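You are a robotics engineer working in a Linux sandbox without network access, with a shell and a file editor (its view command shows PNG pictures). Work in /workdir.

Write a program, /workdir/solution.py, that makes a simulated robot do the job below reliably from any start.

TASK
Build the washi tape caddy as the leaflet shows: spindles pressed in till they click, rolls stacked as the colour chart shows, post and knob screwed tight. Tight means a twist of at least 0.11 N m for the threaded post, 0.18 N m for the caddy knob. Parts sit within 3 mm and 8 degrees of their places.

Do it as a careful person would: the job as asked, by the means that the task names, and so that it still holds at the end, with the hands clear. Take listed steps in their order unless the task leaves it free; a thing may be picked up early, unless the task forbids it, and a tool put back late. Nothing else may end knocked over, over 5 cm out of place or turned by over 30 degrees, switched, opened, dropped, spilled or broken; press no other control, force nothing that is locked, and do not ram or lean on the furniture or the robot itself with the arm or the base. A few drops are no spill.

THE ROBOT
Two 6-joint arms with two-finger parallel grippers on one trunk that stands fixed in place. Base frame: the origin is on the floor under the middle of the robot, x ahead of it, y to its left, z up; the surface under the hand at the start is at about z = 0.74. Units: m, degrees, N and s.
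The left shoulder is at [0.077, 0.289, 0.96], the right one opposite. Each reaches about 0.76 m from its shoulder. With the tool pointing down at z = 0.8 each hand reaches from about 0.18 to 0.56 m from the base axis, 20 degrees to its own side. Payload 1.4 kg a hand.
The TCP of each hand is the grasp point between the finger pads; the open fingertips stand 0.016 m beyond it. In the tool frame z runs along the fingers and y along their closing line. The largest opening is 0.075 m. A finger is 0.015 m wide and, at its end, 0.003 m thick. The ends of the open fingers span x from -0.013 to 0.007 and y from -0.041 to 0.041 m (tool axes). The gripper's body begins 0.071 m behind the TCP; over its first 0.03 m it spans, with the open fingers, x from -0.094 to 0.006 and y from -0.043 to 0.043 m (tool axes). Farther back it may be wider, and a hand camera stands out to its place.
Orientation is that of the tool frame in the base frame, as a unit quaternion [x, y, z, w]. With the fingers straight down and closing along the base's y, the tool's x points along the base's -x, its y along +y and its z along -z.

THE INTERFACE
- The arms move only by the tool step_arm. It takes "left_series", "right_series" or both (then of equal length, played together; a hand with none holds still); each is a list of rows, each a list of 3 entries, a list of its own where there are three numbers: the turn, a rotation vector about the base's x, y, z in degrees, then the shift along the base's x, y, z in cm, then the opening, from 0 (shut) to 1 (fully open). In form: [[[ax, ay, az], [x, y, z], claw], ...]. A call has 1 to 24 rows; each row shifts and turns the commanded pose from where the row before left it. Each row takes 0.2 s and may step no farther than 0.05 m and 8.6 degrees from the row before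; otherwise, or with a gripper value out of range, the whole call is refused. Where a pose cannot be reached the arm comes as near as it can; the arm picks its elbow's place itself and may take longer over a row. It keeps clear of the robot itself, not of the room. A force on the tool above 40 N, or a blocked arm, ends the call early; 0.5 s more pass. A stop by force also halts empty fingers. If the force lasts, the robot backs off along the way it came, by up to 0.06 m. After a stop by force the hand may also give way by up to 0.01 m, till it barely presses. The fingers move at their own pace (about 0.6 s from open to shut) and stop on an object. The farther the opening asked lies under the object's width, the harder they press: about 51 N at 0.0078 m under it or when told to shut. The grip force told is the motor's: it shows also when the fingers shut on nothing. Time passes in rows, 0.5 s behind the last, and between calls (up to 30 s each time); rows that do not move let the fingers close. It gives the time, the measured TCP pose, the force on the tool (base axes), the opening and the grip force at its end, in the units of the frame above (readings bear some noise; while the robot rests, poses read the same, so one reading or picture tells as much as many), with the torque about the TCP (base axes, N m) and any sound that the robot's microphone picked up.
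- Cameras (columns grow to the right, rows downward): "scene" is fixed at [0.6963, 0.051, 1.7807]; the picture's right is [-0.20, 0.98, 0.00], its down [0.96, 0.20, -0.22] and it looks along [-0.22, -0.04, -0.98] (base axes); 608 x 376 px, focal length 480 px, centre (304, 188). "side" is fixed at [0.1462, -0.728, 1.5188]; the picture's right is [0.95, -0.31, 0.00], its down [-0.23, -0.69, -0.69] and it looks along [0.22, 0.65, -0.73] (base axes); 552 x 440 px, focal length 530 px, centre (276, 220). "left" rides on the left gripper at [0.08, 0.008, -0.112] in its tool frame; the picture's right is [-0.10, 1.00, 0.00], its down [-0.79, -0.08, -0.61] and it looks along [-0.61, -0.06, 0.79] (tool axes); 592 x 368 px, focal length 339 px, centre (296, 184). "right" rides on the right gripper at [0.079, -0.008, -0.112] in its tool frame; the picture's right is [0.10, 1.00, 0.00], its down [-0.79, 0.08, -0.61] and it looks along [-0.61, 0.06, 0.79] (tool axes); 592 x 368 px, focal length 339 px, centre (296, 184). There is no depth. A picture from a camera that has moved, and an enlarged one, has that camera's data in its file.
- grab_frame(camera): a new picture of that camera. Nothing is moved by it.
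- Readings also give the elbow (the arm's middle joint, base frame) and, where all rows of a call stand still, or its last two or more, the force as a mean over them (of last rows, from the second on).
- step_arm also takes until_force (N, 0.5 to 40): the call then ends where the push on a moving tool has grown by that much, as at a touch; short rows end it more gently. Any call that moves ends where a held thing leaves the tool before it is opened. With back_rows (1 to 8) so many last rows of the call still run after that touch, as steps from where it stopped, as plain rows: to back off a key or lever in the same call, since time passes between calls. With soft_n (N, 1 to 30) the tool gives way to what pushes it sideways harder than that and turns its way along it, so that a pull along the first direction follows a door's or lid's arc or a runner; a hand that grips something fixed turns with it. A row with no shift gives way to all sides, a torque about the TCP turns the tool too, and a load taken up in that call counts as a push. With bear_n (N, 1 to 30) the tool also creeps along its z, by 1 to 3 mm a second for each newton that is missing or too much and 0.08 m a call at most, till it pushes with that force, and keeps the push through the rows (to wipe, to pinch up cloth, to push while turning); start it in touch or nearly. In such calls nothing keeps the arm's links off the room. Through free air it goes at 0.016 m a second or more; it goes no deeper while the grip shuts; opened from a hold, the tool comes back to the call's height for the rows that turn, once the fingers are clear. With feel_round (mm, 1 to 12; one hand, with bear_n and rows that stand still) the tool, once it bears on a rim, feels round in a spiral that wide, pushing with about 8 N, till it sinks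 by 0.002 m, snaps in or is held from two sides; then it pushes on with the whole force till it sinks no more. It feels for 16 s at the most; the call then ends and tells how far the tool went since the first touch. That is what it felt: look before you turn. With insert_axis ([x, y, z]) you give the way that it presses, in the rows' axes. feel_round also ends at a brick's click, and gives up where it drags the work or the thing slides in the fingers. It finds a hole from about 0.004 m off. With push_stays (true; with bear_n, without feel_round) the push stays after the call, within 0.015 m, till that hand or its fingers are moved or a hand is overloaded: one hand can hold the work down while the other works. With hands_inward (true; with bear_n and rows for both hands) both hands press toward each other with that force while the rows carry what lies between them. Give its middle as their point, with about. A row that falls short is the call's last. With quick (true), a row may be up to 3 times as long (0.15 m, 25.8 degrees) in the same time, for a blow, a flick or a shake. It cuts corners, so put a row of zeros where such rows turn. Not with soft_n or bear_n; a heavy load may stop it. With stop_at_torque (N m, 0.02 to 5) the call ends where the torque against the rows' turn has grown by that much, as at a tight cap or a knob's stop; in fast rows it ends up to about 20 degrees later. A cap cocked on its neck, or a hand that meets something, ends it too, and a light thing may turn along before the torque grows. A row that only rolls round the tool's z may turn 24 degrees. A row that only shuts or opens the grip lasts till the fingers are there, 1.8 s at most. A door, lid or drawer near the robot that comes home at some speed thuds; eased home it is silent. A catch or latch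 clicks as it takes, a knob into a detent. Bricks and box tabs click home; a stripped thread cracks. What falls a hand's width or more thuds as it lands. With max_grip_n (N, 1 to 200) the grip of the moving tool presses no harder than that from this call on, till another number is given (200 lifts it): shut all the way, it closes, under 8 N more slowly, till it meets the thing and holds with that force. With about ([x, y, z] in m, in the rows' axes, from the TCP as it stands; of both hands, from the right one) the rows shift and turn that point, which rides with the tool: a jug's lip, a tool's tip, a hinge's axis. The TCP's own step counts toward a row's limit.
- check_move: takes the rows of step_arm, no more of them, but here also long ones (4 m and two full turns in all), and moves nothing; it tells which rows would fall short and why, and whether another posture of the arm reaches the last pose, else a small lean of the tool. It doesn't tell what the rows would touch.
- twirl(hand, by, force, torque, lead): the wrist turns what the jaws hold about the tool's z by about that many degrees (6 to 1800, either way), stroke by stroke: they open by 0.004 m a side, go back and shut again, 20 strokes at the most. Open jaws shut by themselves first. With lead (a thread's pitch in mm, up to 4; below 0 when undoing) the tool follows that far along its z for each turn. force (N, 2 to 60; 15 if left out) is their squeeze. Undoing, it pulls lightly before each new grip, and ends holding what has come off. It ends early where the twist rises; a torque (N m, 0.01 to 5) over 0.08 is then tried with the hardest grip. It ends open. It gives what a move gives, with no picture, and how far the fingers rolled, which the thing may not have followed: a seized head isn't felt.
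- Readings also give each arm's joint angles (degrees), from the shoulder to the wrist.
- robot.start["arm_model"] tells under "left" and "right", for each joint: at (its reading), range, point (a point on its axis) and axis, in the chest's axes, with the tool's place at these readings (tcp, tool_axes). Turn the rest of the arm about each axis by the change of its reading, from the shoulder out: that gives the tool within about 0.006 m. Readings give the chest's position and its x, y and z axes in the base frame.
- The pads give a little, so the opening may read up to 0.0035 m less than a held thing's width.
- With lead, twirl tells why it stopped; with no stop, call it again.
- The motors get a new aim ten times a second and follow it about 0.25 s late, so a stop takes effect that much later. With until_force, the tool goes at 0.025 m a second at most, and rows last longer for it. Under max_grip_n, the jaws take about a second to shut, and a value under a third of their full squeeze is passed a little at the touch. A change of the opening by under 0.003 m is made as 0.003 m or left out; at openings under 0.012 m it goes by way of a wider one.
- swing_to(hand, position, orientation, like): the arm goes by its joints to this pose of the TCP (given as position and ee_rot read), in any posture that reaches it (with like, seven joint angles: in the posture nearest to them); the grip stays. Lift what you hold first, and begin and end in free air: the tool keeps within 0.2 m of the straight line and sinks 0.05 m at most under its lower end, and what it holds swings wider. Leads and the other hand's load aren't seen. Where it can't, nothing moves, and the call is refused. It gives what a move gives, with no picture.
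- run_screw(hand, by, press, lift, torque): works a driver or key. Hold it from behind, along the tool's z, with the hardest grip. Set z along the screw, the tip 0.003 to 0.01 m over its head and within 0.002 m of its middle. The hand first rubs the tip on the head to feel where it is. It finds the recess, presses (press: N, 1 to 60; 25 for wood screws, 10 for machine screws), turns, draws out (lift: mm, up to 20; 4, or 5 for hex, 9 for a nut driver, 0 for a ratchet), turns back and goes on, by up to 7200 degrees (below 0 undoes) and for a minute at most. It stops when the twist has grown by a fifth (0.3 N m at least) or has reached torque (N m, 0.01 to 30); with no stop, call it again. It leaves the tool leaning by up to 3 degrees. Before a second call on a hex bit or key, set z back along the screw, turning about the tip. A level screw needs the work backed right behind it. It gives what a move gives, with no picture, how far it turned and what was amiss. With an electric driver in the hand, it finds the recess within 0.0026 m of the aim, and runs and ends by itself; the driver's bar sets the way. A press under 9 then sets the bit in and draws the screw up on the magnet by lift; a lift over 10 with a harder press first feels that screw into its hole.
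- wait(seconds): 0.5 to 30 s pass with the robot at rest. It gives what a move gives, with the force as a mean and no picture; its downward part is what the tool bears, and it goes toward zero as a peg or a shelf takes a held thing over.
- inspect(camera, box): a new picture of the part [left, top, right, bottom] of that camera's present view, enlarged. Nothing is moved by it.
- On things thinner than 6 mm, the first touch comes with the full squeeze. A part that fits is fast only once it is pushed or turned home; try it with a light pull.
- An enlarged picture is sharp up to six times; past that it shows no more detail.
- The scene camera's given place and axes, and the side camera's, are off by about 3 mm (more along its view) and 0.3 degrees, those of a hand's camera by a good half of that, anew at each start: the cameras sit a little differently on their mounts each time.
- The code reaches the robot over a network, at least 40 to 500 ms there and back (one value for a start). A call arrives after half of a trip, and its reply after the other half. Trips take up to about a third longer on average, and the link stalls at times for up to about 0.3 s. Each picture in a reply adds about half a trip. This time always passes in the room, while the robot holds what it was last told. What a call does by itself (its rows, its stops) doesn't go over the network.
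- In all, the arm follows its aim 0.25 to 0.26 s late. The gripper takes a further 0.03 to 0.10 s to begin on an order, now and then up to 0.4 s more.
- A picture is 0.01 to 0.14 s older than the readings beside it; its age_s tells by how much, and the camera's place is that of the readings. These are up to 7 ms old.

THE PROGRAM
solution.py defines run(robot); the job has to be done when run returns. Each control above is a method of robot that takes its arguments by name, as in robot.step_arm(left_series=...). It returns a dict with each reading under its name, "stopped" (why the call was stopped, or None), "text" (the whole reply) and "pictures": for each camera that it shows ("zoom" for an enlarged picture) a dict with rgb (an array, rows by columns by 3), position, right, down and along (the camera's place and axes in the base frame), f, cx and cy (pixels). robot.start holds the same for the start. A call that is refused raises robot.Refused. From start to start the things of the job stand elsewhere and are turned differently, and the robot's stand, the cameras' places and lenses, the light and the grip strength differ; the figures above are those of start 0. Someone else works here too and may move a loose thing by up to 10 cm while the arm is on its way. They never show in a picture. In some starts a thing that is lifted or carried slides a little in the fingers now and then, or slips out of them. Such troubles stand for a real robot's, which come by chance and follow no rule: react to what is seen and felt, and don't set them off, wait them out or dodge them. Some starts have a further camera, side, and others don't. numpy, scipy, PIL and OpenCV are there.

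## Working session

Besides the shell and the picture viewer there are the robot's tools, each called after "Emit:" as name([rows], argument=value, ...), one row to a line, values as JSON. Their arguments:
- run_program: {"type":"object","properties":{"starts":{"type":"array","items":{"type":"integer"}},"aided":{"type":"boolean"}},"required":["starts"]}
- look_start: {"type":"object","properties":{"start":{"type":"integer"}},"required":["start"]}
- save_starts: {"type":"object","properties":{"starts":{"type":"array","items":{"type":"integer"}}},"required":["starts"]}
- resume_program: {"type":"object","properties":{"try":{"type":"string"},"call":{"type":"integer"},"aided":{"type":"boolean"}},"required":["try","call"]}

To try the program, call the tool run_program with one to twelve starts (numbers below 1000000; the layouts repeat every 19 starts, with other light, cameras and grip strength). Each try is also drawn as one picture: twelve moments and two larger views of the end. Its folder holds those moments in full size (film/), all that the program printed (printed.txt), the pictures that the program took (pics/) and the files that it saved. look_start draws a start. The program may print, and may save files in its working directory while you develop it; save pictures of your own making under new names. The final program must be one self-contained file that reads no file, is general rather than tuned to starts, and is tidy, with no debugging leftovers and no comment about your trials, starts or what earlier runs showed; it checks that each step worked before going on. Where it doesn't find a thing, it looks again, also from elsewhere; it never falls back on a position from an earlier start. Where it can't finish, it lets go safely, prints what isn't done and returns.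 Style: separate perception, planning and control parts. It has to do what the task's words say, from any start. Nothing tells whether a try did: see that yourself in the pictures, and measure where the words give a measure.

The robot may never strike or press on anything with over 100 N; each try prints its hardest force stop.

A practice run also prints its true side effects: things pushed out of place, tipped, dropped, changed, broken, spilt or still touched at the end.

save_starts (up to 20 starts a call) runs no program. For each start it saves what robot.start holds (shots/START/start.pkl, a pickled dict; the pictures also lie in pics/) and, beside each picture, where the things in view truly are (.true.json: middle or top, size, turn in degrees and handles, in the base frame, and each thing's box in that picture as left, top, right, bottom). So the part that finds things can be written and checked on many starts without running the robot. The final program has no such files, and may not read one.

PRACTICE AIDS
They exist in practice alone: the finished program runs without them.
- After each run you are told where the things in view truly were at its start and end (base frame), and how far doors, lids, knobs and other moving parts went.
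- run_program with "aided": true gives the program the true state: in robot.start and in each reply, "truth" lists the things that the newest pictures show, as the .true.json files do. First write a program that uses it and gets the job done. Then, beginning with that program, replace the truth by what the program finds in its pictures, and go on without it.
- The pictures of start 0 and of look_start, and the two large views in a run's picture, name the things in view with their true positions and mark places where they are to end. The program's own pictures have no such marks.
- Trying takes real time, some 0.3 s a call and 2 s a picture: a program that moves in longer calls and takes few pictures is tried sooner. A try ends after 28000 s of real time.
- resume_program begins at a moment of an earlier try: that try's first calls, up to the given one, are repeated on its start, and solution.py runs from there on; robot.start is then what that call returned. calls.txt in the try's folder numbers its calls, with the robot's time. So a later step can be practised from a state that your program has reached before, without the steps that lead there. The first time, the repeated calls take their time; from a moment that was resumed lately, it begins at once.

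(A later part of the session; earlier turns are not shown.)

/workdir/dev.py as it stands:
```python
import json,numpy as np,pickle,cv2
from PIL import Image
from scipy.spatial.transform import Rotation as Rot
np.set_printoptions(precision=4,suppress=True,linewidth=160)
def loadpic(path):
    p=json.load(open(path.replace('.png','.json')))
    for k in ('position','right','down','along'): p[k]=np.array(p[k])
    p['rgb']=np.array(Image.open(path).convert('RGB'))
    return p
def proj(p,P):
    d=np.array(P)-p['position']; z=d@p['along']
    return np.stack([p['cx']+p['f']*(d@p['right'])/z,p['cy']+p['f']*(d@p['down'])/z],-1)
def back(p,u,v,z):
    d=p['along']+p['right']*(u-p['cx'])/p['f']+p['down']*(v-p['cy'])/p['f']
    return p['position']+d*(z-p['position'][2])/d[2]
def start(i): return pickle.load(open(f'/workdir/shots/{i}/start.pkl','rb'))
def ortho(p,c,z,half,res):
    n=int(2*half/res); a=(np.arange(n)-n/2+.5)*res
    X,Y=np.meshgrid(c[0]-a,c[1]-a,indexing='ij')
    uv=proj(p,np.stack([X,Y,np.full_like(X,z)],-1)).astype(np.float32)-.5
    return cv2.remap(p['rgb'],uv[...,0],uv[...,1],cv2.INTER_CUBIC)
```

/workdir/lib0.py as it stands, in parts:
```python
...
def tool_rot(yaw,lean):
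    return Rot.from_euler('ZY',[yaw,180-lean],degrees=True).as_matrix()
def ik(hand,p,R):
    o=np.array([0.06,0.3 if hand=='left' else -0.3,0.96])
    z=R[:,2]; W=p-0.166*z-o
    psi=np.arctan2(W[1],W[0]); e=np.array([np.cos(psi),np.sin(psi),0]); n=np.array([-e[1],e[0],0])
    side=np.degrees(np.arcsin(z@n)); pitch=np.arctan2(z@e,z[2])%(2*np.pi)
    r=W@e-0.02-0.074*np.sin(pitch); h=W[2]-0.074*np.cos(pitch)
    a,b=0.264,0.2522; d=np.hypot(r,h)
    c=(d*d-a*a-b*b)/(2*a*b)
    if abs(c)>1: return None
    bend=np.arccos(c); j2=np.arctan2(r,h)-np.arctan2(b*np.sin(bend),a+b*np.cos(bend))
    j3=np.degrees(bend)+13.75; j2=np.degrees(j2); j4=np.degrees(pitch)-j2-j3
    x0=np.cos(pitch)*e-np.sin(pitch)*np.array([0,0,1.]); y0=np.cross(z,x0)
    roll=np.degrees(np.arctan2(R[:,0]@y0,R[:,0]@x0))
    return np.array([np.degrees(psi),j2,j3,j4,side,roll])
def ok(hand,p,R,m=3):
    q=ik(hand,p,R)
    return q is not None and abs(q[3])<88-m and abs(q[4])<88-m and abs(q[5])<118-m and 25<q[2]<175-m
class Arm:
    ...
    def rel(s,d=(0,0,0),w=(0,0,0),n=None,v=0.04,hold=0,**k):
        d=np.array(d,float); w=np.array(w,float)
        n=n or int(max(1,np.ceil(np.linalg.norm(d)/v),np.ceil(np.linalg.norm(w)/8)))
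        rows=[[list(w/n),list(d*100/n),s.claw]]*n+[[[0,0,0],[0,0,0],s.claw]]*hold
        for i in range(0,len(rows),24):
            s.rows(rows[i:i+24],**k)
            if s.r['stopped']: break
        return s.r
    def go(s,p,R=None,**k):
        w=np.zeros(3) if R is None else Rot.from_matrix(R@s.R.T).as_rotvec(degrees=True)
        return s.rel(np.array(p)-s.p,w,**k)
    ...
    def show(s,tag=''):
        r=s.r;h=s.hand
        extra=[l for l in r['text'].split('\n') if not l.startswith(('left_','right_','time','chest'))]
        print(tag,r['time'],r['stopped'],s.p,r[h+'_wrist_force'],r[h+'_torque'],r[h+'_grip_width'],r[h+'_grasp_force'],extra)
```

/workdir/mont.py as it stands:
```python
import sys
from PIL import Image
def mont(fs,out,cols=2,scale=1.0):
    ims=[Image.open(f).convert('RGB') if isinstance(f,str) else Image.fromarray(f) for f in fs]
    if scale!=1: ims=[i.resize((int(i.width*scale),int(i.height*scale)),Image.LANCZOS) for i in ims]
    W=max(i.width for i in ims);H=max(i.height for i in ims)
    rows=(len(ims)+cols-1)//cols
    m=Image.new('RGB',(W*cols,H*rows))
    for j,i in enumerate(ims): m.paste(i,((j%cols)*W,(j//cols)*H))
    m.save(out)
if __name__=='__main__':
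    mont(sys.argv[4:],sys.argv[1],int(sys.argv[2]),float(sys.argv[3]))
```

Emit:
run_program(starts=[0,18,9], aided=true)

```text
start 0: the program ran to its end; ended at 197 s after 153 calls; force stops 2, the hardest at 40 N; side effects: none; picture: runs/005_start0/film.png
truly, at the start (base frame, m): black washi roll middle [0.438, 0.281, 0.756], turned 133.0 degrees; brown washi roll middle [0.303, -0.131, 0.747], turned -73.0 degrees; grey washi roll middle [0.496, -0.311, 0.756], turned -29.0 degrees; white washi roll middle [0.477, -0.446, 0.752], turned 140.0 degrees; red washi roll middle [0.293, 0.229, 0.747], turned -82.0 degrees; orange washi roll middle [0.419, 0.069, 0.756], turned -58.0 degrees; yellow washi roll middle [0.564, 0.243, 0.756], turned -114.0 degrees; pink washi roll middle [0.549, -0.189, 0.756], turned 125.0 degrees; purple washi roll middle [0.395, -0.348, 0.756], turned -98.0 degrees; blue washi roll middle [0.391, -0.416, 0.756], turned 116.0 degrees; teal washi roll middle [0.304, -0.038, 0.747], turned -8.0 degrees; green washi roll middle [0.295, 0.15, 0.747], turned 109.0 degrees; three-armed plate middle [0.589, -0.32, 0.761], turned -90.0 degrees; threaded post middle [0.61, -0.205, 0.79], turned 90.0 degrees; spindle middle [0.506, 0.318, 0.751], turned 95.0 degrees; spindle middle [0.492, 0.038, 0.761], turned -104.0 degrees
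truly, at the end (base frame, m): black washi roll middle [0.438, 0.281, 0.756], turned 133.0 degrees; brown washi roll middle [0.303, -0.131, 0.747], turned -73.0 degrees; grey washi roll middle [0.496, -0.311, 0.756], turned -29.0 degrees; white washi roll middle [0.477, -0.446, 0.752], turned 140.0 degrees; red washi roll middle [0.293, 0.229, 0.747], turned -82.0 degrees; orange washi roll middle [0.419, 0.069, 0.756], turned -58.0 degrees; yellow washi roll middle [0.564, 0.243, 0.756], turned -114.0 degrees; pink washi roll middle [0.549, -0.189, 0.756], turned 125.0 degrees; purple washi roll middle [0.395, -0.348, 0.756], turned -98.0 degrees; blue washi roll middle [0.391, -0.416, 0.756], turned 116.0 degrees; teal washi roll middle [0.304, -0.038, 0.747], turned -8.0 degrees; green washi roll middle [0.295, 0.15, 0.747], turned 109.0 degrees; three-armed plate middle [0.589, -0.32, 0.761], turned -90.0 degrees; threaded post middle [0.61, -0.205, 0.79], turned 90.0 degrees; spindle middle [0.506, 0.318, 0.751], turned 95.0 degrees; spindle middle [0.492, 0.038, 0.761], turned -104.0 degrees
right [-0.0011 -0.0031 -0.0018] [  9.2  11.3 130.7   4.5  20.3 -14.5] [10.8, 14.2, 0.0, 119.7, 12.0, 70.6, -12.9]
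right [ 0.0011 -0.0023 -0.0036] [ 26.5  37.2  69.   79.8   0.2 -27. ] [29.0, 49.2, 0.0, 49.2, 87.5, 89.5, -24.5]
right [0.0011 0.0004 0.0024] [29.2 26.7 94.8 41.1  8.8 21.2] [27.1, 35.1, 0.0, 79.3, 48.6, 80.6, 19.2]
left [ 0.0091 -0.0015 -0.0011] [-36.4  39.5  64.3  61.6  -6.9  21.4] [38.2, 54.6, 0.0, 34.8, 75.9, 83.5, -19.6]
left [ 0.0023 -0.0008  0.0048] [-32.6  29.1 103.   13.8 -14.6  34. ] [35.7, 32.0, 0.0, 92.1, 21.1, 77.2, -31.4]
left [-0.0025  0.0015 -0.0018] [-30.5  26.9  77.9  61.6 -11.3  34.9] [33.7, 35.9, 0.0, 60.8, 69.0, 79.4, -31.7]

start 18: the program ran to its end; ended at 207 s after 153 calls; force stops 0; side effects: none; picture: runs/005_start18/film.png
truly, at the start (base frame, m): black washi roll middle [0.26, 0.278, 0.756], turned 107.0 degrees; brown washi roll middle [0.423, -0.198, 0.756], turned -159.0 degrees; grey washi roll middle [0.26, -0.44, 0.753], turned 30.0 degrees; white washi roll middle [0.399, -0.378, 0.756], turned 76.0 degrees; red washi roll middle [0.202, 0.089, 0.747], turned -7.0 degrees; orange washi roll middle [0.431, 0.134, 0.756], turned 135.0 degrees; yellow washi roll middle [0.436, 0.234, 0.756], turned -67.0 degrees; pink washi roll middle [0.333, -0.182, 0.756], turned -114.0 degrees; purple washi roll middle [0.217, -0.259, 0.747], turned -124.0 degrees; blue washi roll middle [0.321, -0.261, 0.756], turned 100.0 degrees; teal washi roll middle [0.201, 0.189, 0.747], turned 45.0 degrees; green washi roll middle [0.31, 0.063, 0.756], turned 3.0 degrees; three-armed plate middle [0.489, -0.32, 0.761], turned -90.0 degrees; threaded post middle [0.51, -0.205, 0.79], turned 90.0 degrees; spindle middle [0.355, 0.275, 0.76], turned -115.0 degrees; spindle middle [0.452, 0.066, 0.76], turned -80.0 degrees
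truly, at the end (base frame, m): black washi roll middle [0.26, 0.278, 0.756], turned 107.0 degrees; brown washi roll middle [0.423, -0.198, 0.756], turned -159.0 degrees; grey washi roll middle [0.26, -0.44, 0.753], turned 30.0 degrees; white washi roll middle [0.399, -0.378, 0.756], turned 76.0 degrees; red washi roll middle [0.202, 0.089, 0.747], turned -7.0 degrees; orange washi roll middle [0.431, 0.134, 0.756], turned 135.0 degrees; yellow washi roll middle [0.436, 0.234, 0.756], turned -67.0 degrees; pink washi roll middle [0.333, -0.182, 0.756], turned -114.0 degrees; purple washi roll middle [0.217, -0.259, 0.747], turned -124.0 degrees; blue washi roll middle [0.321, -0.261, 0.756], turned 100.0 degrees; teal washi roll middle [0.201, 0.189, 0.747], turned 45.0 degrees; green washi roll middle [0.31, 0.063, 0.756], turned 3.0 degrees; three-armed plate middle [0.489, -0.32, 0.761], turned -90.0 degrees; threaded post middle [0.51, -0.205, 0.79], turned 90.0 degrees; spindle middle [0.355, 0.275, 0.76], turned -115.0 degrees; spindle middle [0.452, 0.066, 0.76], turned -80.0 degrees
right [ 0.0009 -0.0018 -0.0017] [ 13.4  -9.3 151.7   3.2  18.3 -10.6] [15.1, -5.6, 0.0, 141.2, 9.6, 72.6, -9.3]
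right [-0.0011 -0.0006 -0.0008] [ 48.   22.9  95.9  67.1 -13.6 -27.5] [50.8, 32.0, 0.0, 84.4, 70.2, 103.3, -24.6]
right [-0.0007  0.0007  0.001 ] [39.4  5.2 94.3 69.8 -1.8 60.4] [32.8, 10.4, 0.0, 87.1, 71.6, 90.5, 53.9]
left [ 0.0006 -0.0006  0.0018] [-54.7  41.4  69.1  59.4   8.2  27.8] [57.1, 53.7, 0.0, 46.3, 70.2, 98.7, -25.4]
left [ 0.0002 -0.0011 -0.0002] [-52.8  34.3  84.2  44.3  11.6 -23.7] [50.7, 42.6, 0.0, 66.8, 53.0, 101.0, 21.7]
left [-0.      0.0017 -0.0002] [-43.1  31.4  76.4  66.4  -5.7  35.6] [46.3, 41.0, 0.0, 59.4, 73.5, 84.6, -32.3]

start 9: the program ran to its end; ended at 243 s after 153 calls; force stops 0; side effects: none; picture: runs/005_start9/film.png
truly, at the start (base frame, m): black washi roll middle [0.511, 0.31, 0.756], turned -40.0 degrees; brown washi roll middle [0.201, 0.092, 0.747], turned 104.0 degrees; grey washi roll middle [0.214, -0.074, 0.747], turned 79.0 degrees; white washi roll middle [0.323, -0.378, 0.756], turned -101.0 degrees; red washi roll middle [0.231, 0.308, 0.752], turned -88.0 degrees; orange washi roll middle [0.295, 0.188, 0.756], turned -35.0 degrees; yellow washi roll middle [0.431, 0.244, 0.756], turned -50.0 degrees; pink washi roll middle [0.191, -0.267, 0.747], turned 139.0 degrees; purple washi roll middle [0.336, -0.261, 0.756], turned 152.0 degrees; blue washi roll middle [0.18, -0.175, 0.747], turned -8.0 degrees; teal washi roll middle [0.327, 0.091, 0.756], turned -54.0 degrees; green washi roll middle [0.423, 0.139, 0.756], turned -163.0 degrees; three-armed plate middle [0.489, -0.27, 0.761], turned -90.0 degrees; threaded post middle [0.51, -0.155, 0.79], turned 90.0 degrees; spindle middle [0.436, 0.419, 0.752], turned 93.0 degrees; spindle middle [0.234, 0.198, 0.757], turned 142.0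 degrees
truly, at the end (base frame, m): black washi roll middle [0.511, 0.31, 0.756], turned -40.0 degrees; brown washi roll middle [0.201, 0.092, 0.747], turned 104.0 degrees; grey washi roll middle [0.214, -0.074, 0.747], turned 79.0 degrees; white washi roll middle [0.323, -0.378, 0.756], turned -101.0 degrees; red washi roll middle [0.231, 0.308, 0.752], turned -88.0 degrees; orange washi roll middle [0.295, 0.188, 0.756], turned -35.0 degrees; yellow washi roll middle [0.431, 0.244, 0.756], turned -50.0 degrees; pink washi roll middle [0.191, -0.267, 0.747], turned 139.0 degrees; purple washi roll middle [0.336, -0.261, 0.756], turned 152.0 degrees; blue washi roll middle [0.18, -0.175, 0.747], turned -8.0 degrees; teal washi roll middle [0.327, 0.091, 0.756], turned -54.0 degrees; green washi roll middle [0.423, 0.139, 0.756], turned -163.0 degrees; three-armed plate middle [0.489, -0.27, 0.761], turned -90.0 degrees; threaded post middle [0.51, -0.155, 0.79], turned 90.0 degrees; spindle middle [0.436, 0.419, 0.752], turned 93.0 degrees; spindle middle [0.234, 0.198, 0.757], turned 142.0 degrees
right [ 0.0014 -0.0015 -0.0008] [ 25.5  -5.5 148.8  -0.2  11.1  -0.8] [25.6, -2.0, 0.0, 138.2, 6.9, 78.9, -0.8]
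right [0.0025 0.0008 0.0003] [ 52.4  32.1  81.9  72.7 -13.  -22.7] [54.6, 42.6, 0.0, 66.8, 78.0, 102.7, -20.5]
right [-0.0018 -0.0006 -0.0002] [ 44.8  16.2 110.2  35.3   3.6  37. ] [40.8, 22.5, 0.0, 99.1, 40.3, 85.0, 33.1]
left [ 0.0011  0.0006 -0.0004] [-40.1  13.2 102.3  50.6  -6.   17.7] [42.0, 21.5, 0.0, 88.8, 55.7, 84.5, -15.8]
left [-0.001   0.0011 -0.0008] [-48.2  25.4  98.1  38.5   9.8 -19. ] [46.4, 32.7, 0.0, 83.3, 45.7, 99.2, 17.2]
left [0.0004 0.0005 0.0031] [-39.3  22.8  85.9  68.9  -6.7   5.2] [39.9, 33.3, 0.0, 69.6, 74.5, 83.3, -4.6]
```

```bash
cd /workdir; ls runs; ls -la --time-style=full-iso runs/00[5-7]*/ | grep -E 'printed|film.png|log|solution'
```

```text
002_start7
003_start8
004_start0
005_start0
005_start18
005_start9
-rw-r--r-- 1 agent agent  1667848 1970-01-01 00:00:00.000000000 +0000 film.png
-rw-r--r-- 1 agent agent 34330483 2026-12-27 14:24:21.381055357 +0000 log.pkl
-rw-r--r-- 1 agent agent      666 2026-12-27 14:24:21.381055357 +0000 printed.txt
-rw-r--r-- 1 agent agent     3932 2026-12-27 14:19:44.144786525 +0000 solution.py
-rw-r--r-- 1 agent agent  1590049 1970-01-01 00:00:00.000000000 +0000 film.png
-rw-r--r-- 1 agent agent 34329131 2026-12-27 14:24:48.057054159 +0000 log.pkl
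-rw-r--r-- 1 agent agent      668 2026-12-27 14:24:48.057054159 +0000 printed.txt
-rw-r--r-- 1 agent agent     3932 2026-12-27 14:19:49.257071311 +0000 solution.py
-rw-r--r-- 1 agent agent  1528056 1970-01-01 00:00:00.000000000 +0000 film.png
-rw-r--r-- 1 agent agent 34329065 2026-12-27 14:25:13.697053007 +0000 log.pkl
-rw-r--r-- 1 agent agent      666 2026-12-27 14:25:13.701053007 +0000 printed.txt
-rw-r--r-- 1 agent agent     3932 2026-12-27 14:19:46.529320015 +0000 solution.py
```

View /workdir/runs/005_start0/film.png

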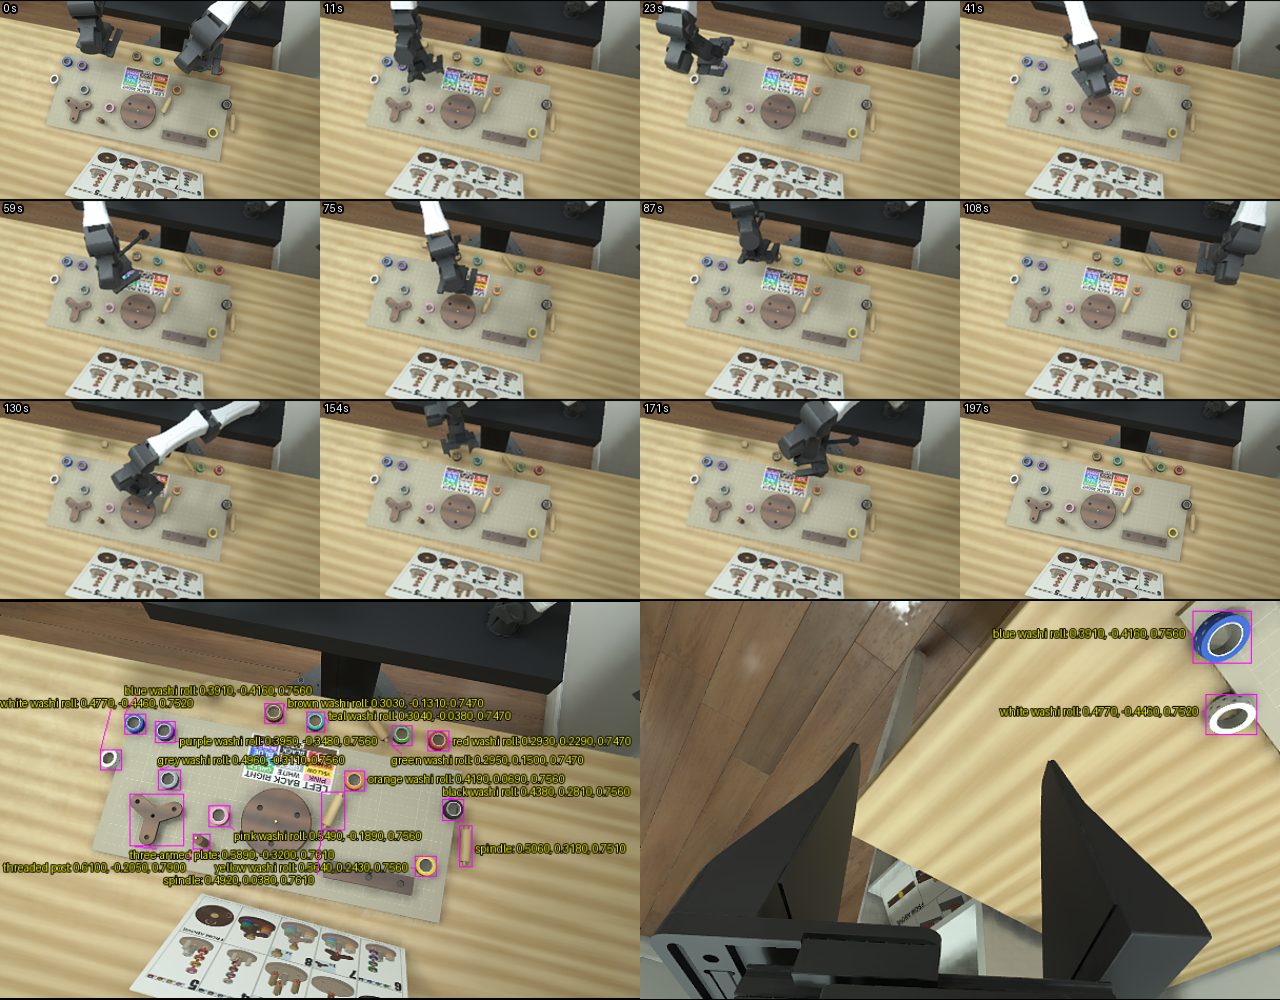

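```bash
cd /workdir; grep -v -E 'step_arm$|grab_frame$|wait$' runs/005_start0/calls.txt | head; head -8 runs/005_start0/calls.txt; tail -5 runs/005_start0/calls.txt; python3 - <<'E'
from dev import *
for s in (0,18,9):
    st,log=pickle.load(open(f'runs/005_start{s}/log.pkl','rb'))
    print(s,[(i,h,np.round((np.array(r[h+'_position'])-p)*1e3),r[h+'_joint angles']) for i,(h,r,pic,p,R) in enumerate(log) if np.linalg.norm(np.array(r[h+'_position'])-p)>.008])
E
```

```text
1 3.0 s step_arm
2 5.5 s step_arm
3 5.6 s grab_frame
4 7.6 s step_arm
5 10.0 s step_arm
6 10.0 s grab_frame
7 11.1 s wait
8 13.5 s step_arm
149 191.5 s step_arm
150 191.5 s grab_frame
151 192.6 s wait
152 194.8 s step_arm
153 196.7 s step_arm
0 [(17, 'right', array([-15.,  17.,  -5.]), [15.7, 63.5, 0.0, 27.0, 87.8, 76.5, -39.5]), (24, 'left', array([ 9., -2., -1.]), [38.2, 54.6, 0.0, 34.8, 75.9, 83.5, -19.6]), (26, 'left', array([ 9., -6.,  2.]), [34.7, 47.2, 0.0, 40.8, 78.2, 74.9, -24.0]), (29, 'left', array([-9., -6.,  8.]), [43.9, 66.2, 0.0, 21.9, 70.9, 100.7, 17.9]), (30, 'left', array([ 32.,  10., -82.]), [43.8, 69.9, 0.0, 27.2, 70.5, 100.0, 16.9]), (31, 'left', array([-14.,   3., -41.]), [44.2, 70.1, 0.0, 28.4, 70.7, 99.0, 4.5]), (43, 'left', array([ 29., -24.,   8.]), [38.0, 55.0, 0.0, 29.8, 74.5, 85.3, -41.0]), (44, 'left', array([-26.,  23.,  -9.]), [28.6, 20.6, 0.0, 100.2, 33.7, 71.9, -7.3])]
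18 [(30, 'left', array([33., 30.,  5.]), [30.3, 49.2, 0.0, 42.0, 87.5, 74.7, 52.8]), (46, 'left', array([-17.,   2.,   7.]), [47.9, 70.2, 0.0, 15.2, 86.2, 76.1, -16.0])]
9 [(27, 'left', array([-5.,  8.,  0.]), [45.8, 48.7, 0.0, 43.5, 87.3, 89.2, -23.5])]
```

```bash
cd /workdir; sed -i 's/W=p-0.166\*z-o/W=p-0.166*z-0.044*R[:,0]-o/; s/25<q\[2\]/38<q[2]/' lib0.py; python3 - <<'E'
exec(open('lib0.py').read())
st,log=pickle.load(open(f'runs/005_start9/log.pkl','rb'))
for h,r,pic,p,R in log[::8]: print(h,ik(h,np.array(r[h+'_position']),Rot.from_quat(r[h+'_ee_rot']).as_matrix()).round(1),r[h+'_joint angles'])
# least lean that reaches
for h in ('right','left'):
  for b in [(.44,-.075),(.44,.075),(.49,.025),(.54,-.075),(.54,-.125),(.54,.075),(.59,-.075),(.64,-.075),(.686,-.075),(.71,-.205),(.689,-.32)]:
    o=np.array([.06,.3 if h=='left' else -.3]); psi=np.degrees(np.arctan2(b[1]-o[1],b[0]-o[0]))
    out=[]
    for dy in (-90,-60,-30,0,30,60,90):
        L=[l for l in range(0,75,1) if ok(h,np.array([*b,.82]),tool_rot(psi+dy,l))]
        out.append((L[0],L[-1]) if L else None)
    print(h,b,round(psi),out)
E
cat > e3.py <<'E'
def zoom(robot,cam,P,k=6,pic=None):
    p=pic or robot.start['pictures'][cam]; d=np.array(P)-p['position']; z=d@p['along']
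    u=p['cx']+p['f']*(d@p['right'])/z; v=p['cy']+p['f']*(d@p['down'])/z
    H,W=p['rgb'].shape[:2]; w=W/k/2; h=H/k/2
    u=np.clip(u,w,W-w); v=np.clip(v,h,H-h)
    return robot.inspect(camera=cam,box=[u-w,v-h,u+w,v+h])['pictures']['zoom']
def run(robot):
    T={t['name']:t for t in robot.start['truth']}
    post=np.array(T['threaded post']['centre']); base=post+[-.07,.13,-.03]
    A={h:Arm(robot,h) for h in('left','right')}
    for h,sg in(('left',1),('right',-1)):
        A[h].go([.2,.45*sg,1.0],tool_rot(40*sg,0))
    for P in (post,base,T['three-armed plate']['centre'],base+[.07,.21,0]):
        zoom(robot,'side',P); zoom(robot,'scene',P)
    for t in robot.start['truth']:
        if t['name'] in('spindle','red washi roll'): zoom(robot,'side',t['centre']); zoom(robot,'scene',t['centre'])
    a=A['right']
    for yaw,c in((0,1),(90,1),(90,0)):
        a.claw=c;a.go([.35,-.25,.92],tool_rot(yaw,0),hold=4); a.show()
        zoom(robot,'side',a.p+[0,0,.06],2.2)
        robot.grab_frame(camera='right')
    a.claw=1
    a.go(post+[-.05,0,.06],tool_rot(10,30),hold=3); a.show()
    robot.grab_frame(camera='right')
    a.go(post+[-.05,0,.02],tool_rot(10,45),hold=3); a.show()
    robot.grab_frame(camera='right')
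    a.go(post+[-.05,0,.1],tool_rot(10,20),hold=3); a.show()
    a.claw=0
    a.go(base+[0,-.1,.1],tool_rot(90,0),hold=3); a.show()
    a.go(base+[0,-.1,.03],hold=1); a.show()
    a.rel([0,0,-.05],v=.005,until_force=8); a.show('down')
    a.rel([0,0,.006],hold=1); a.show()
    zoom(robot,'scene',base,4)
    a.rel([0,.04,0],v=.002,until_force=10); a.show('push')
    zoom(robot,'scene',base,4)
    a.rel([0,-.01,0]); a.rel([0,0,.1]); a.go([.2,-.45,1.0],tool_rot(-40,0))
    zoom(robot,'scene',base)
E
cat lib0.py e3.py > solution.py
```

```text
right [ 25.7  -1.9 138.1   6.9  11.   -0.7] [25.6, -2.0, 0.0, 138.2, 6.9, 78.9, -0.8]
right [ 54.6  42.5  66.9  77.9 -12.7 -20.5] [54.6, 42.6, 0.0, 66.8, 78.0, 102.7, -20.5]
right [40.8 22.6 99.1 40.3  4.9 33.3] [40.8, 22.5, 0.0, 99.1, 40.3, 85.0, 33.1]
left [-42.1  21.6  88.8  55.6  -5.5  15.8] [42.0, 21.5, 0.0, 88.8, 55.7, 84.5, -15.8]
left [-46.3  32.7  83.3  45.6   9.2 -17.2] [46.4, 32.7, 0.0, 83.3, 45.7, 99.2, 17.2]
left [-39.9  33.4  69.7  74.5  -6.7   4.6] [39.9, 33.3, 0.0, 69.6, 74.5, 83.3, -4.6]
right (0.44, -0.075) 31 [(0, 56), (0, 74), (0, 74), (0, 74), (0, 74), (0, 74), (0, 56)]
right (0.44, 0.075) 45 [None, (20, 74), (16, 74), (16, 74), (16, 74), (20, 74), None]
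right (0.49, 0.025) 37 [None, (23, 74), (18, 74), (17, 74), (18, 74), (23, 74), None]
right (0.54, -0.075) 25 [None, (19, 74), (15, 74), (15, 74), (15, 74), (19, 74), None]
right (0.54, -0.125) 20 [(0, 25), (10, 74), (10, 74), (10, 74), (10, 74), (10, 74), (0, 25)]
right (0.54, 0.075) 38 [None, (60, 74), (37, 74), (33, 74), (37, 74), (60, 74), None]
right (0.59, -0.075) 23 [None, (42, 74), (27, 74), (25, 74), (27, 74), (42, 74), None]
right (0.64, -0.075) 21 [None, (67, 74), (40, 74), (36, 74), (40, 74), (67, 74), None]
right (0.686, -0.075) 20 [None, None, (53, 74), (47, 74), (53, 74), None, None]
right (0.71, -0.205) 8 [None, None, (50, 74), (45, 74), (50, 74), None, None]
right (0.689, -0.32) -2 [None, (71, 74), (42, 74), (38, 74), (42, 74), (71, 74), None]
left (0.44, -0.075) -45 [None, (20, 74), (16, 74), (16, 74), (16, 74), (20, 74), None]
left (0.44, 0.075) -31 [(0, 56), (0, 74), (0, 74), (0, 74), (0, 74), (0, 74), (0, 56)]
left (0.49, 0.025) -33 [(0, 26), (9, 74), (10, 74), (10, 74), (10, 74), (9, 74), (0, 26)]
left (0.54, -0.075) -38 [None, (60, 74), (37, 74), (33, 74), (37, 74), (60, 74), None]
left (0.54, -0.125) -42 [None, None, (46, 74), (41, 74), (46, 74), None, None]
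left (0.54, 0.075) -25 [None, (19, 74), (15, 74), (15, 74), (15, 74), (19, 74), None]
left (0.59, -0.075) -35 [None, None, (48, 74), (43, 74), (48, 74), None, None]
left (0.64, -0.075) -33 [None, None, (62, 74), (54, 74), (62, 74), None, None]
left (0.686, -0.075) -31 [None, None, None, (68, 74), None, None, None]
left (0.71, -0.205) -38 [None, None, None, None, None, None, None]
left (0.689, -0.32) -45 [None, None, None, None, None, None, None]
```

Emit:
run_program(starts=[13], aided=true)

```text
start 13: the program ran to its end; ended at 45 s after 41 calls; force stops 0; side effects: none; picture: runs/006_start13/film.png
truly, at the start (base frame, m): black washi roll middle [0.481, 0.362, 0.756], turned -93.0 degrees; brown washi roll middle [0.19, -0.177, 0.747], turned -70.0 degrees; grey washi roll middle [0.191, -0.101, 0.747], turned 67.0 degrees; white washi roll middle [0.321, -0.285, 0.756], turned -85.0 degrees; red washi roll middle [0.187, 0.174, 0.747], turned 66.0 degrees; orange washi roll middle [0.333, 0.149, 0.756], turned -56.0 degrees; yellow washi roll middle [0.417, 0.369, 0.756], turned -13.0 degrees; pink washi roll middle [0.38, -0.175, 0.756], turned 78.0 degrees; purple washi roll middle [0.449, -0.094, 0.756], turned -130.0 degrees; blue washi roll middle [0.244, -0.248, 0.755], turned 24.0 degrees; teal washi roll middle [0.19, 0.105, 0.747], turned 35.0 degrees; green washi roll middle [0.193, 0.39, 0.747], turned -26.0 degrees; three-armed plate middle [0.489, -0.22, 0.761], turned -90.0 degrees; threaded post middle [0.51, -0.105, 0.79], turned 90.0 degrees; spindle middle [0.34, 0.301, 0.76], turned 36.0 degrees; spindle middle [0.208, 0.264, 0.751], turned 67.0 degrees
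truly, at the end (base frame, m): black washi roll middle [0.481, 0.362, 0.756], turned -93.0 degrees; brown washi roll middle [0.19, -0.177, 0.747], turned -70.0 degrees; grey washi roll middle [0.191, -0.101, 0.747], turned 67.0 degrees; white washi roll middle [0.321, -0.285, 0.756], turned -85.0 degrees; red washi roll middle [0.187, 0.174, 0.747], turned 66.0 degrees; orange washi roll middle [0.333, 0.149, 0.756], turned -56.0 degrees; yellow washi roll middle [0.417, 0.369, 0.756], turned -13.0 degrees; pink washi roll middle [0.38, -0.175, 0.756], turned 78.0 degrees; purple washi roll middle [0.449, -0.094, 0.756], turned -130.0 degrees; blue washi roll middle [0.244, -0.248, 0.755], turned 24.0 degrees; teal washi roll middle [0.19, 0.105, 0.747], turned 35.0 degrees; green washi roll middle [0.193, 0.39, 0.747], turned -26.0 degrees; three-armed plate middle [0.489, -0.22, 0.761], turned -90.0 degrees; threaded post middle [0.51, -0.105, 0.79], turned 90.0 degrees; spindle middle [0.331, 0.3, 0.761], turned -171.0 degrees; spindle middle [0.208, 0.264, 0.751], turned 67.0 degrees
 12.3 None [ 0.3518 -0.2485  0.9197] [-3.1, -1.2, 0.2] [-0.02, -0.01, 0.04] 0.075 0.0 ["right joints allow a turn about the tool's z of: [110.0, -130.0]"]
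 16.9 None [ 0.3498 -0.2513  0.9192] [2.4, 1.2, 0.1] [0.02, 0.04, -0.05] 0.075 0.0 ["right joints allow a turn about the tool's z of: [200.0, -40.0]"]
 19.2 None [ 0.3511 -0.249   0.9213] [0.0, -0.5, 0.0] [0.01, 0.05, 0.0] 0.0 44.2 ["right joints allow a turn about the tool's z of: [200.0, -40.0]"]
 23.3 None [ 0.4597 -0.1058  0.8513] [-2.5, -1.8, 0.4] [0.04, -0.03, 0.03] 0.075 0.0 ["right joints allow a turn about the tool's z of: [100.0, -140.0]"]
 25.3 None [ 0.4598 -0.1041  0.8103] [0.3, 0.0, 0.7] [0.06, -0.02, 0.03] 0.075 0.1 ["right joints allow a turn about the tool's z of: [100.0, -130.0]"]
 27.7 None [ 0.4604 -0.1067  0.8897] [-3.7, -1.5, -0.2] [0.02, -0.05, 0.02] 0.075 0.0 ["right joints allow a turn about the tool's z of: [100.0, -140.0]"]
 31.2 None [ 0.4392 -0.0746  0.8583] [-2.9, -1.5, -0.4] [0.03, 0.02, 0.0] 0.0 39.7 ["right joints allow a turn about the tool's z of: [180.0, -60.0]"]
 32.5 None [ 0.441  -0.0756  0.7911] [0.2, -0.1, 1.7] [0.04, 0.04, 0.0] 0.0 39.5 ["right joints allow a turn about the tool's z of: [180.0, -60.0]"]
down 34.2 stopped in row 5 (right hand): the force on the tool changed by as much as was asked; the commanded pose now lies on the row's line, as far along as the tool got [ 0.4397 -0.076   0.7798] [-3.1, -1.7, 2.1] [-0.06, 0.02, 0.04] 0.0 40.4 ["right joints allow a turn about the tool's z of: [180.0, -60.0]", "stopped in row 5 (right hand): the force on the tool changed by as much as was asked; the commanded pose now lies on the row's line, as far along as the tool got"]
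 35.4 None [ 0.4402 -0.0759  0.7837] [0.5, 0.5, -1.4] [-0.01, -0.02, -0.02] 0.0 40.1 ["right joints allow a turn about the tool's z of: [180.0, -60.0]"]
push 37.4 stopped in row 5 (right hand): the force on the tool changed by as much as was asked; the commanded pose now lies on the row's line, as far along as the tool got [ 0.4403 -0.0707  0.7855] [2.2, 2.7, -1.4] [-0.02, 0.0, -0.01] 0.0 39.9 ["right joints allow a turn about the tool's z of: [180.0, -60.0]", "stopped in row 5 (right hand): the force on the tool changed by as much as was asked; the commanded pose now lies on the row's line, as far along as the tool got"]
```

```bash
cd /workdir; P=runs/006_start13/pics; ls $P/*.png | tr '\n' ' '; python3 mont.py tmp/a.png 2 1 $P/001_zoom.png $P/003_zoom.png $P/005_zoom.png $P/007_zoom.png $P/009_zoom.png $P/011_zoom.png
```

```text
runs/006_start13/pics/000_left.png runs/006_start13/pics/000_right.png runs/006_start13/pics/000_scene.png runs/006_start13/pics/000_side.png runs/006_start13/pics/003_zoom.png runs/006_start13/pics/005_zoom.png runs/006_start13/pics/006_zoom.png runs/006_start13/pics/007_zoom.png runs/006_start13/pics/008_zoom.png runs/006_start13/pics/009_zoom.png runs/006_start13/pics/010_zoom.png runs/006_start13/pics/011_zoom.png runs/006_start13/pics/012_zoom.png runs/006_start13/pics/013_zoom.png runs/006_start13/pics/014_zoom.png runs/006_start13/pics/015_zoom.png runs/006_start13/pics/016_zoom.png runs/006_start13/pics/017_zoom.png runs/006_start13/pics/020_zoom.png runs/006_start13/pics/021_right.png runs/006_start13/pics/023_zoom.png runs/006_start13/pics/024_right.png runs/006_start13/pics/027_zoom.png runs/006_start13/pics/028_right.png runs/006_start13/pics/031_right.png runs/006_start13/pics/033_right.png runs/006_start13/pics/040_zoom.png runs/006_start13/pics/043_zoom.png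 runs/006_start13/pics/048_zoom.png Traceback (most recent call last):
  File "/workdir/mont.py", line 12, in <module>
    mont(sys.argv[4:],sys.argv[1],int(sys.argv[2]),float(sys.argv[3]))
    ~~~~^^^^^^^^^^^^^^^^^^^^^^^^^^^^^^^^^^^^^^^^^^^^^^^^^^^^^^^^^^^^^^
  File "/workdir/mont.py", line 4, in mont
    ims=[Image.open(f).convert('RGB') if isinstance(f,str) else Image.fromarray(f) for f in fs]
         ~~~~~~~~~~^^^
    fp = builtins.open(filename, "rb")
FileNotFoundError: [Errno 2] No such file or directory: 'runs/006_start13/pics/001_zoom.png'
```

```bash
cd /workdir; P=runs/006_start13/pics; python3 mont.py tmp/a.png 2 1 $P/003_zoom.png $P/006_zoom.png $P/008_zoom.png $P/015_zoom.png $P/014_zoom.png $P/013_zoom.png;  python3 mont.py tmp/b.png 3 0.7 $P/020_zoom.png $P/023_zoom.png $P/027_zoom.png $P/021_right.png $P/028_right.png $P/031_right.png $P/033_right.png $P/040_zoom.png $P/043_zoom.png
```

```text
(no output)
```

View /workdir/tmp/a.png

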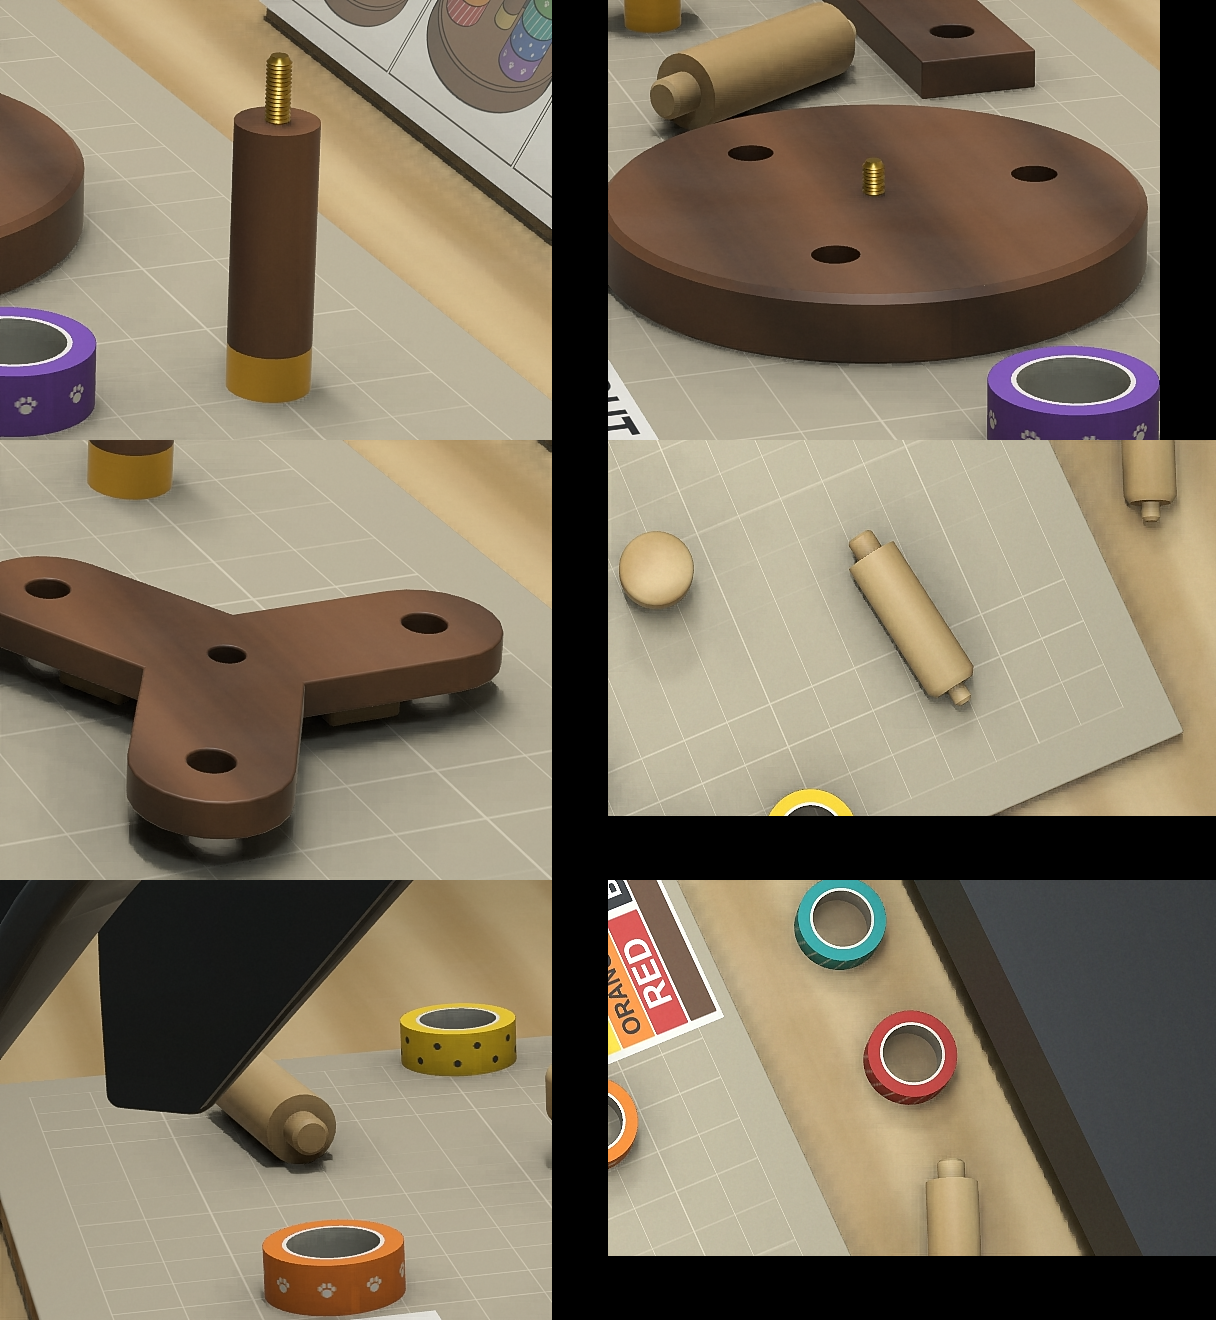

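View /workdir/tmp/b.png

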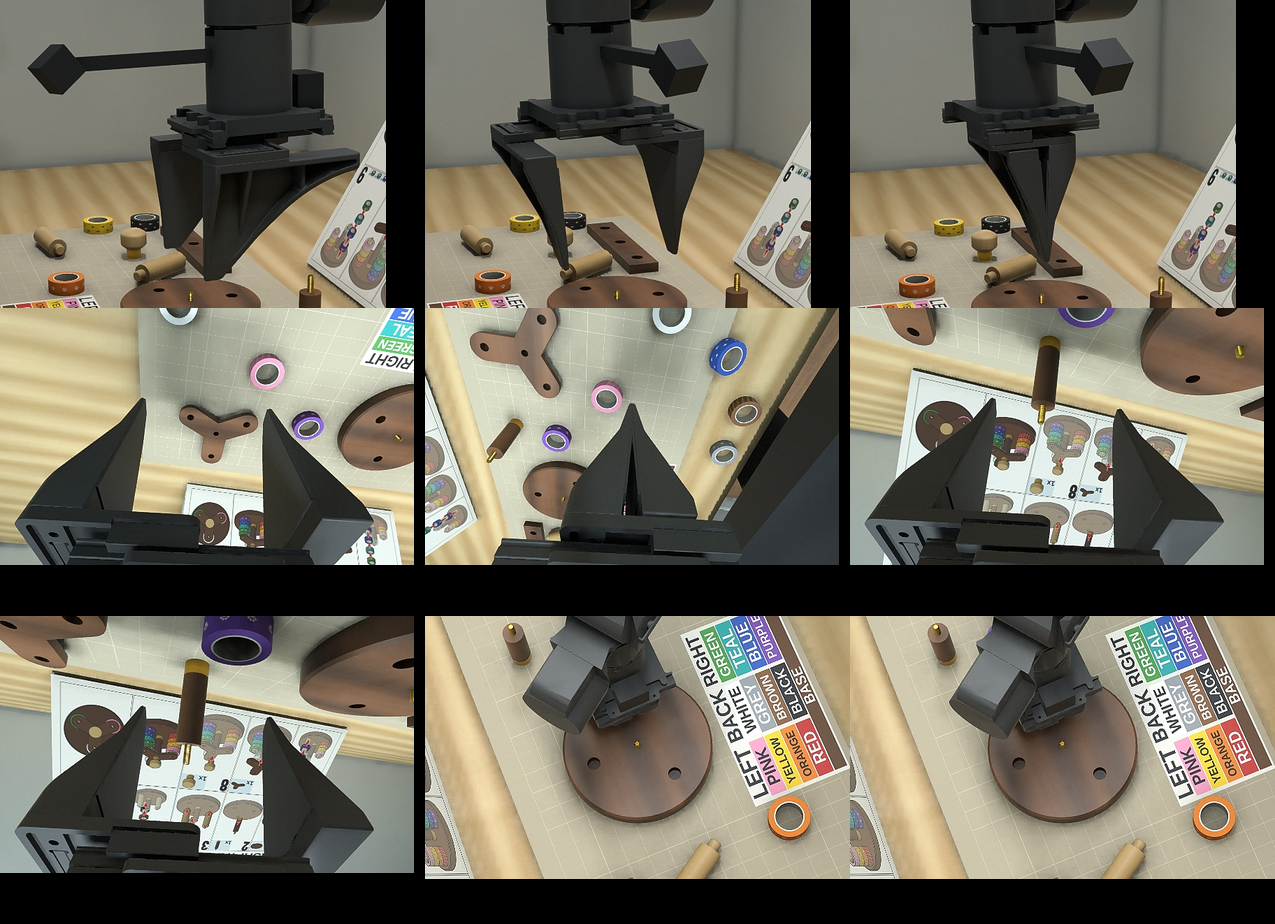

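```bash
cd /workdir; cat > meas.py <<'E'
from dev import *
from scipy.optimize import least_squares
def circ(c,ax,r,a0=0,a1=360,n=60):
    ax=np.array(ax,float); e1=np.cross(ax,[.3,.1,.9] if abs(ax[2])<.9 else [0,-1,0]); e1/=np.linalg.norm(e1); e2=np.cross(ax,e1)
    a=np.radians(np.linspace(a0,a1,n)); return np.array(c)+r*(np.cos(a)[:,None]*e1+np.sin(a)[:,None]*e2)
def grid_ortho(p,c,z,half,res,ang=0):
    n=int(2*half/res); a=(np.arange(n)-n/2+.5)*res
    U,V=np.meshgrid(a,a); ca,sa=np.cos(ang),np.sin(ang)
    uv=proj(p,np.stack([c[0]+ca*U+sa*V,c[1]+sa*U-ca*V,np.full_like(U,z)],-1)).astype(np.float32)-.5
    return cv2.remap(p['rgb'],uv[...,0],uv[...,1],cv2.INTER_CUBIC)
def vert(p,c,w,z0,z1,res):
    d=np.array(c[:2])-p['position'][:2]; d/=np.linalg.norm(d); e=np.array([d[1],-d[0]])
    a=np.arange(-w,w,res)+res/2; z=np.arange(z1,z0,-res)-res/2
    U,Z=np.meshgrid(a,z)
    uv=proj(p,np.stack([c[0]+e[0]*U,c[1]+e[1]*U,Z],-1)).astype(np.float32)-.5
    return cv2.remap(p['rgb'],uv[...,0],uv[...,1],cv2.INTER_CUBIC)
E
cat > e4.py <<'E'
def zoom(robot,cam,P,k=6,pic=None):
    p=pic or robot.start['pictures'][cam]; d=np.array(P)-p['position']; z=d@p['along']
    u=p['cx']+p['f']*(d@p['right'])/z; v=p['cy']+p['f']*(d@p['down'])/z
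    H,W=p['rgb'].shape[:2]; w=W/k/2; h=H/k/2
    u=np.clip(u,w,W-w); v=np.clip(v,h,H-h)
    return robot.inspect(camera=cam,box=[u-w,v-h,u+w,v+h])['pictures']['zoom']
def run(robot):
    T={t['name']:t for t in robot.start['truth']}
    post=np.array(T['threaded post']['centre']); base=post+[-.07,.13,-.03]
    A={h:Arm(robot,h) for h in('left','right')}
    for h,sg in(('left',1),('right',-1)):
        A[h].go([.15,.5*sg,1.0],tool_rot(60*sg,0))
    pics={}
    for n,P in dict(post=post,base=base,plate=T['three-armed plate']['centre'],rack=base+[.07,.21,0],knob=[.41,.2,.76],sp=[.335,.3,.76],sp2=[.45,.15,.76],chart=base+[-.13,0,0],roll=T['white washi roll']['centre']).items():
        for c in('side','scene'): pics[n,c]=zoom(robot,c,P,6 if (n,c)!=('base','side') else 5)
    a=A['right']
    for yaw in (18,108):
        a.go([.35,-.25,.92],tool_rot(yaw,0),hold=3)
        pics['hand',yaw]=zoom(robot,'side',a.p+[0,0,.06],2.2); pics['read',yaw]=a.r
    a.claw=0
    a.go(base+[-.11,0,.1],tool_rot(45,0),hold=3); a.show()
    a.go(base+[-.11,0,.02],hold=1); a.show()
    a.rel([0,0,-.03],v=.003,until_force=10); a.show('down')
    a.rel([0,0,.005],hold=1); a.show()
    pics['b0']=zoom(robot,'scene',base,4)
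    for k in range(16):
        a.rel([.003,0,0],hold=3); a.show('push')
        if a.r['stopped'] or abs(a.r['right_wrist_force'][0])>22: break
    pics['b1']=zoom(robot,'scene',base,4)
    a.rel([-.02,0,0]); a.rel([0,0,.1]); a.go([.2,-.45,1.0],tool_rot(-40,0))
    pics['b2']=zoom(robot,'scene',base)
    pickle.dump(pics,open('pics.pkl','wb'))
E
sed -i "s/if not l.startswith(('left_','right_','time','chest'))/if not l.startswith(('left_','right_','time','chest','left joints','right joints','stopped'))/" lib0.py; cat lib0.py e4.py > solution.py
```

```text
(no output)
```

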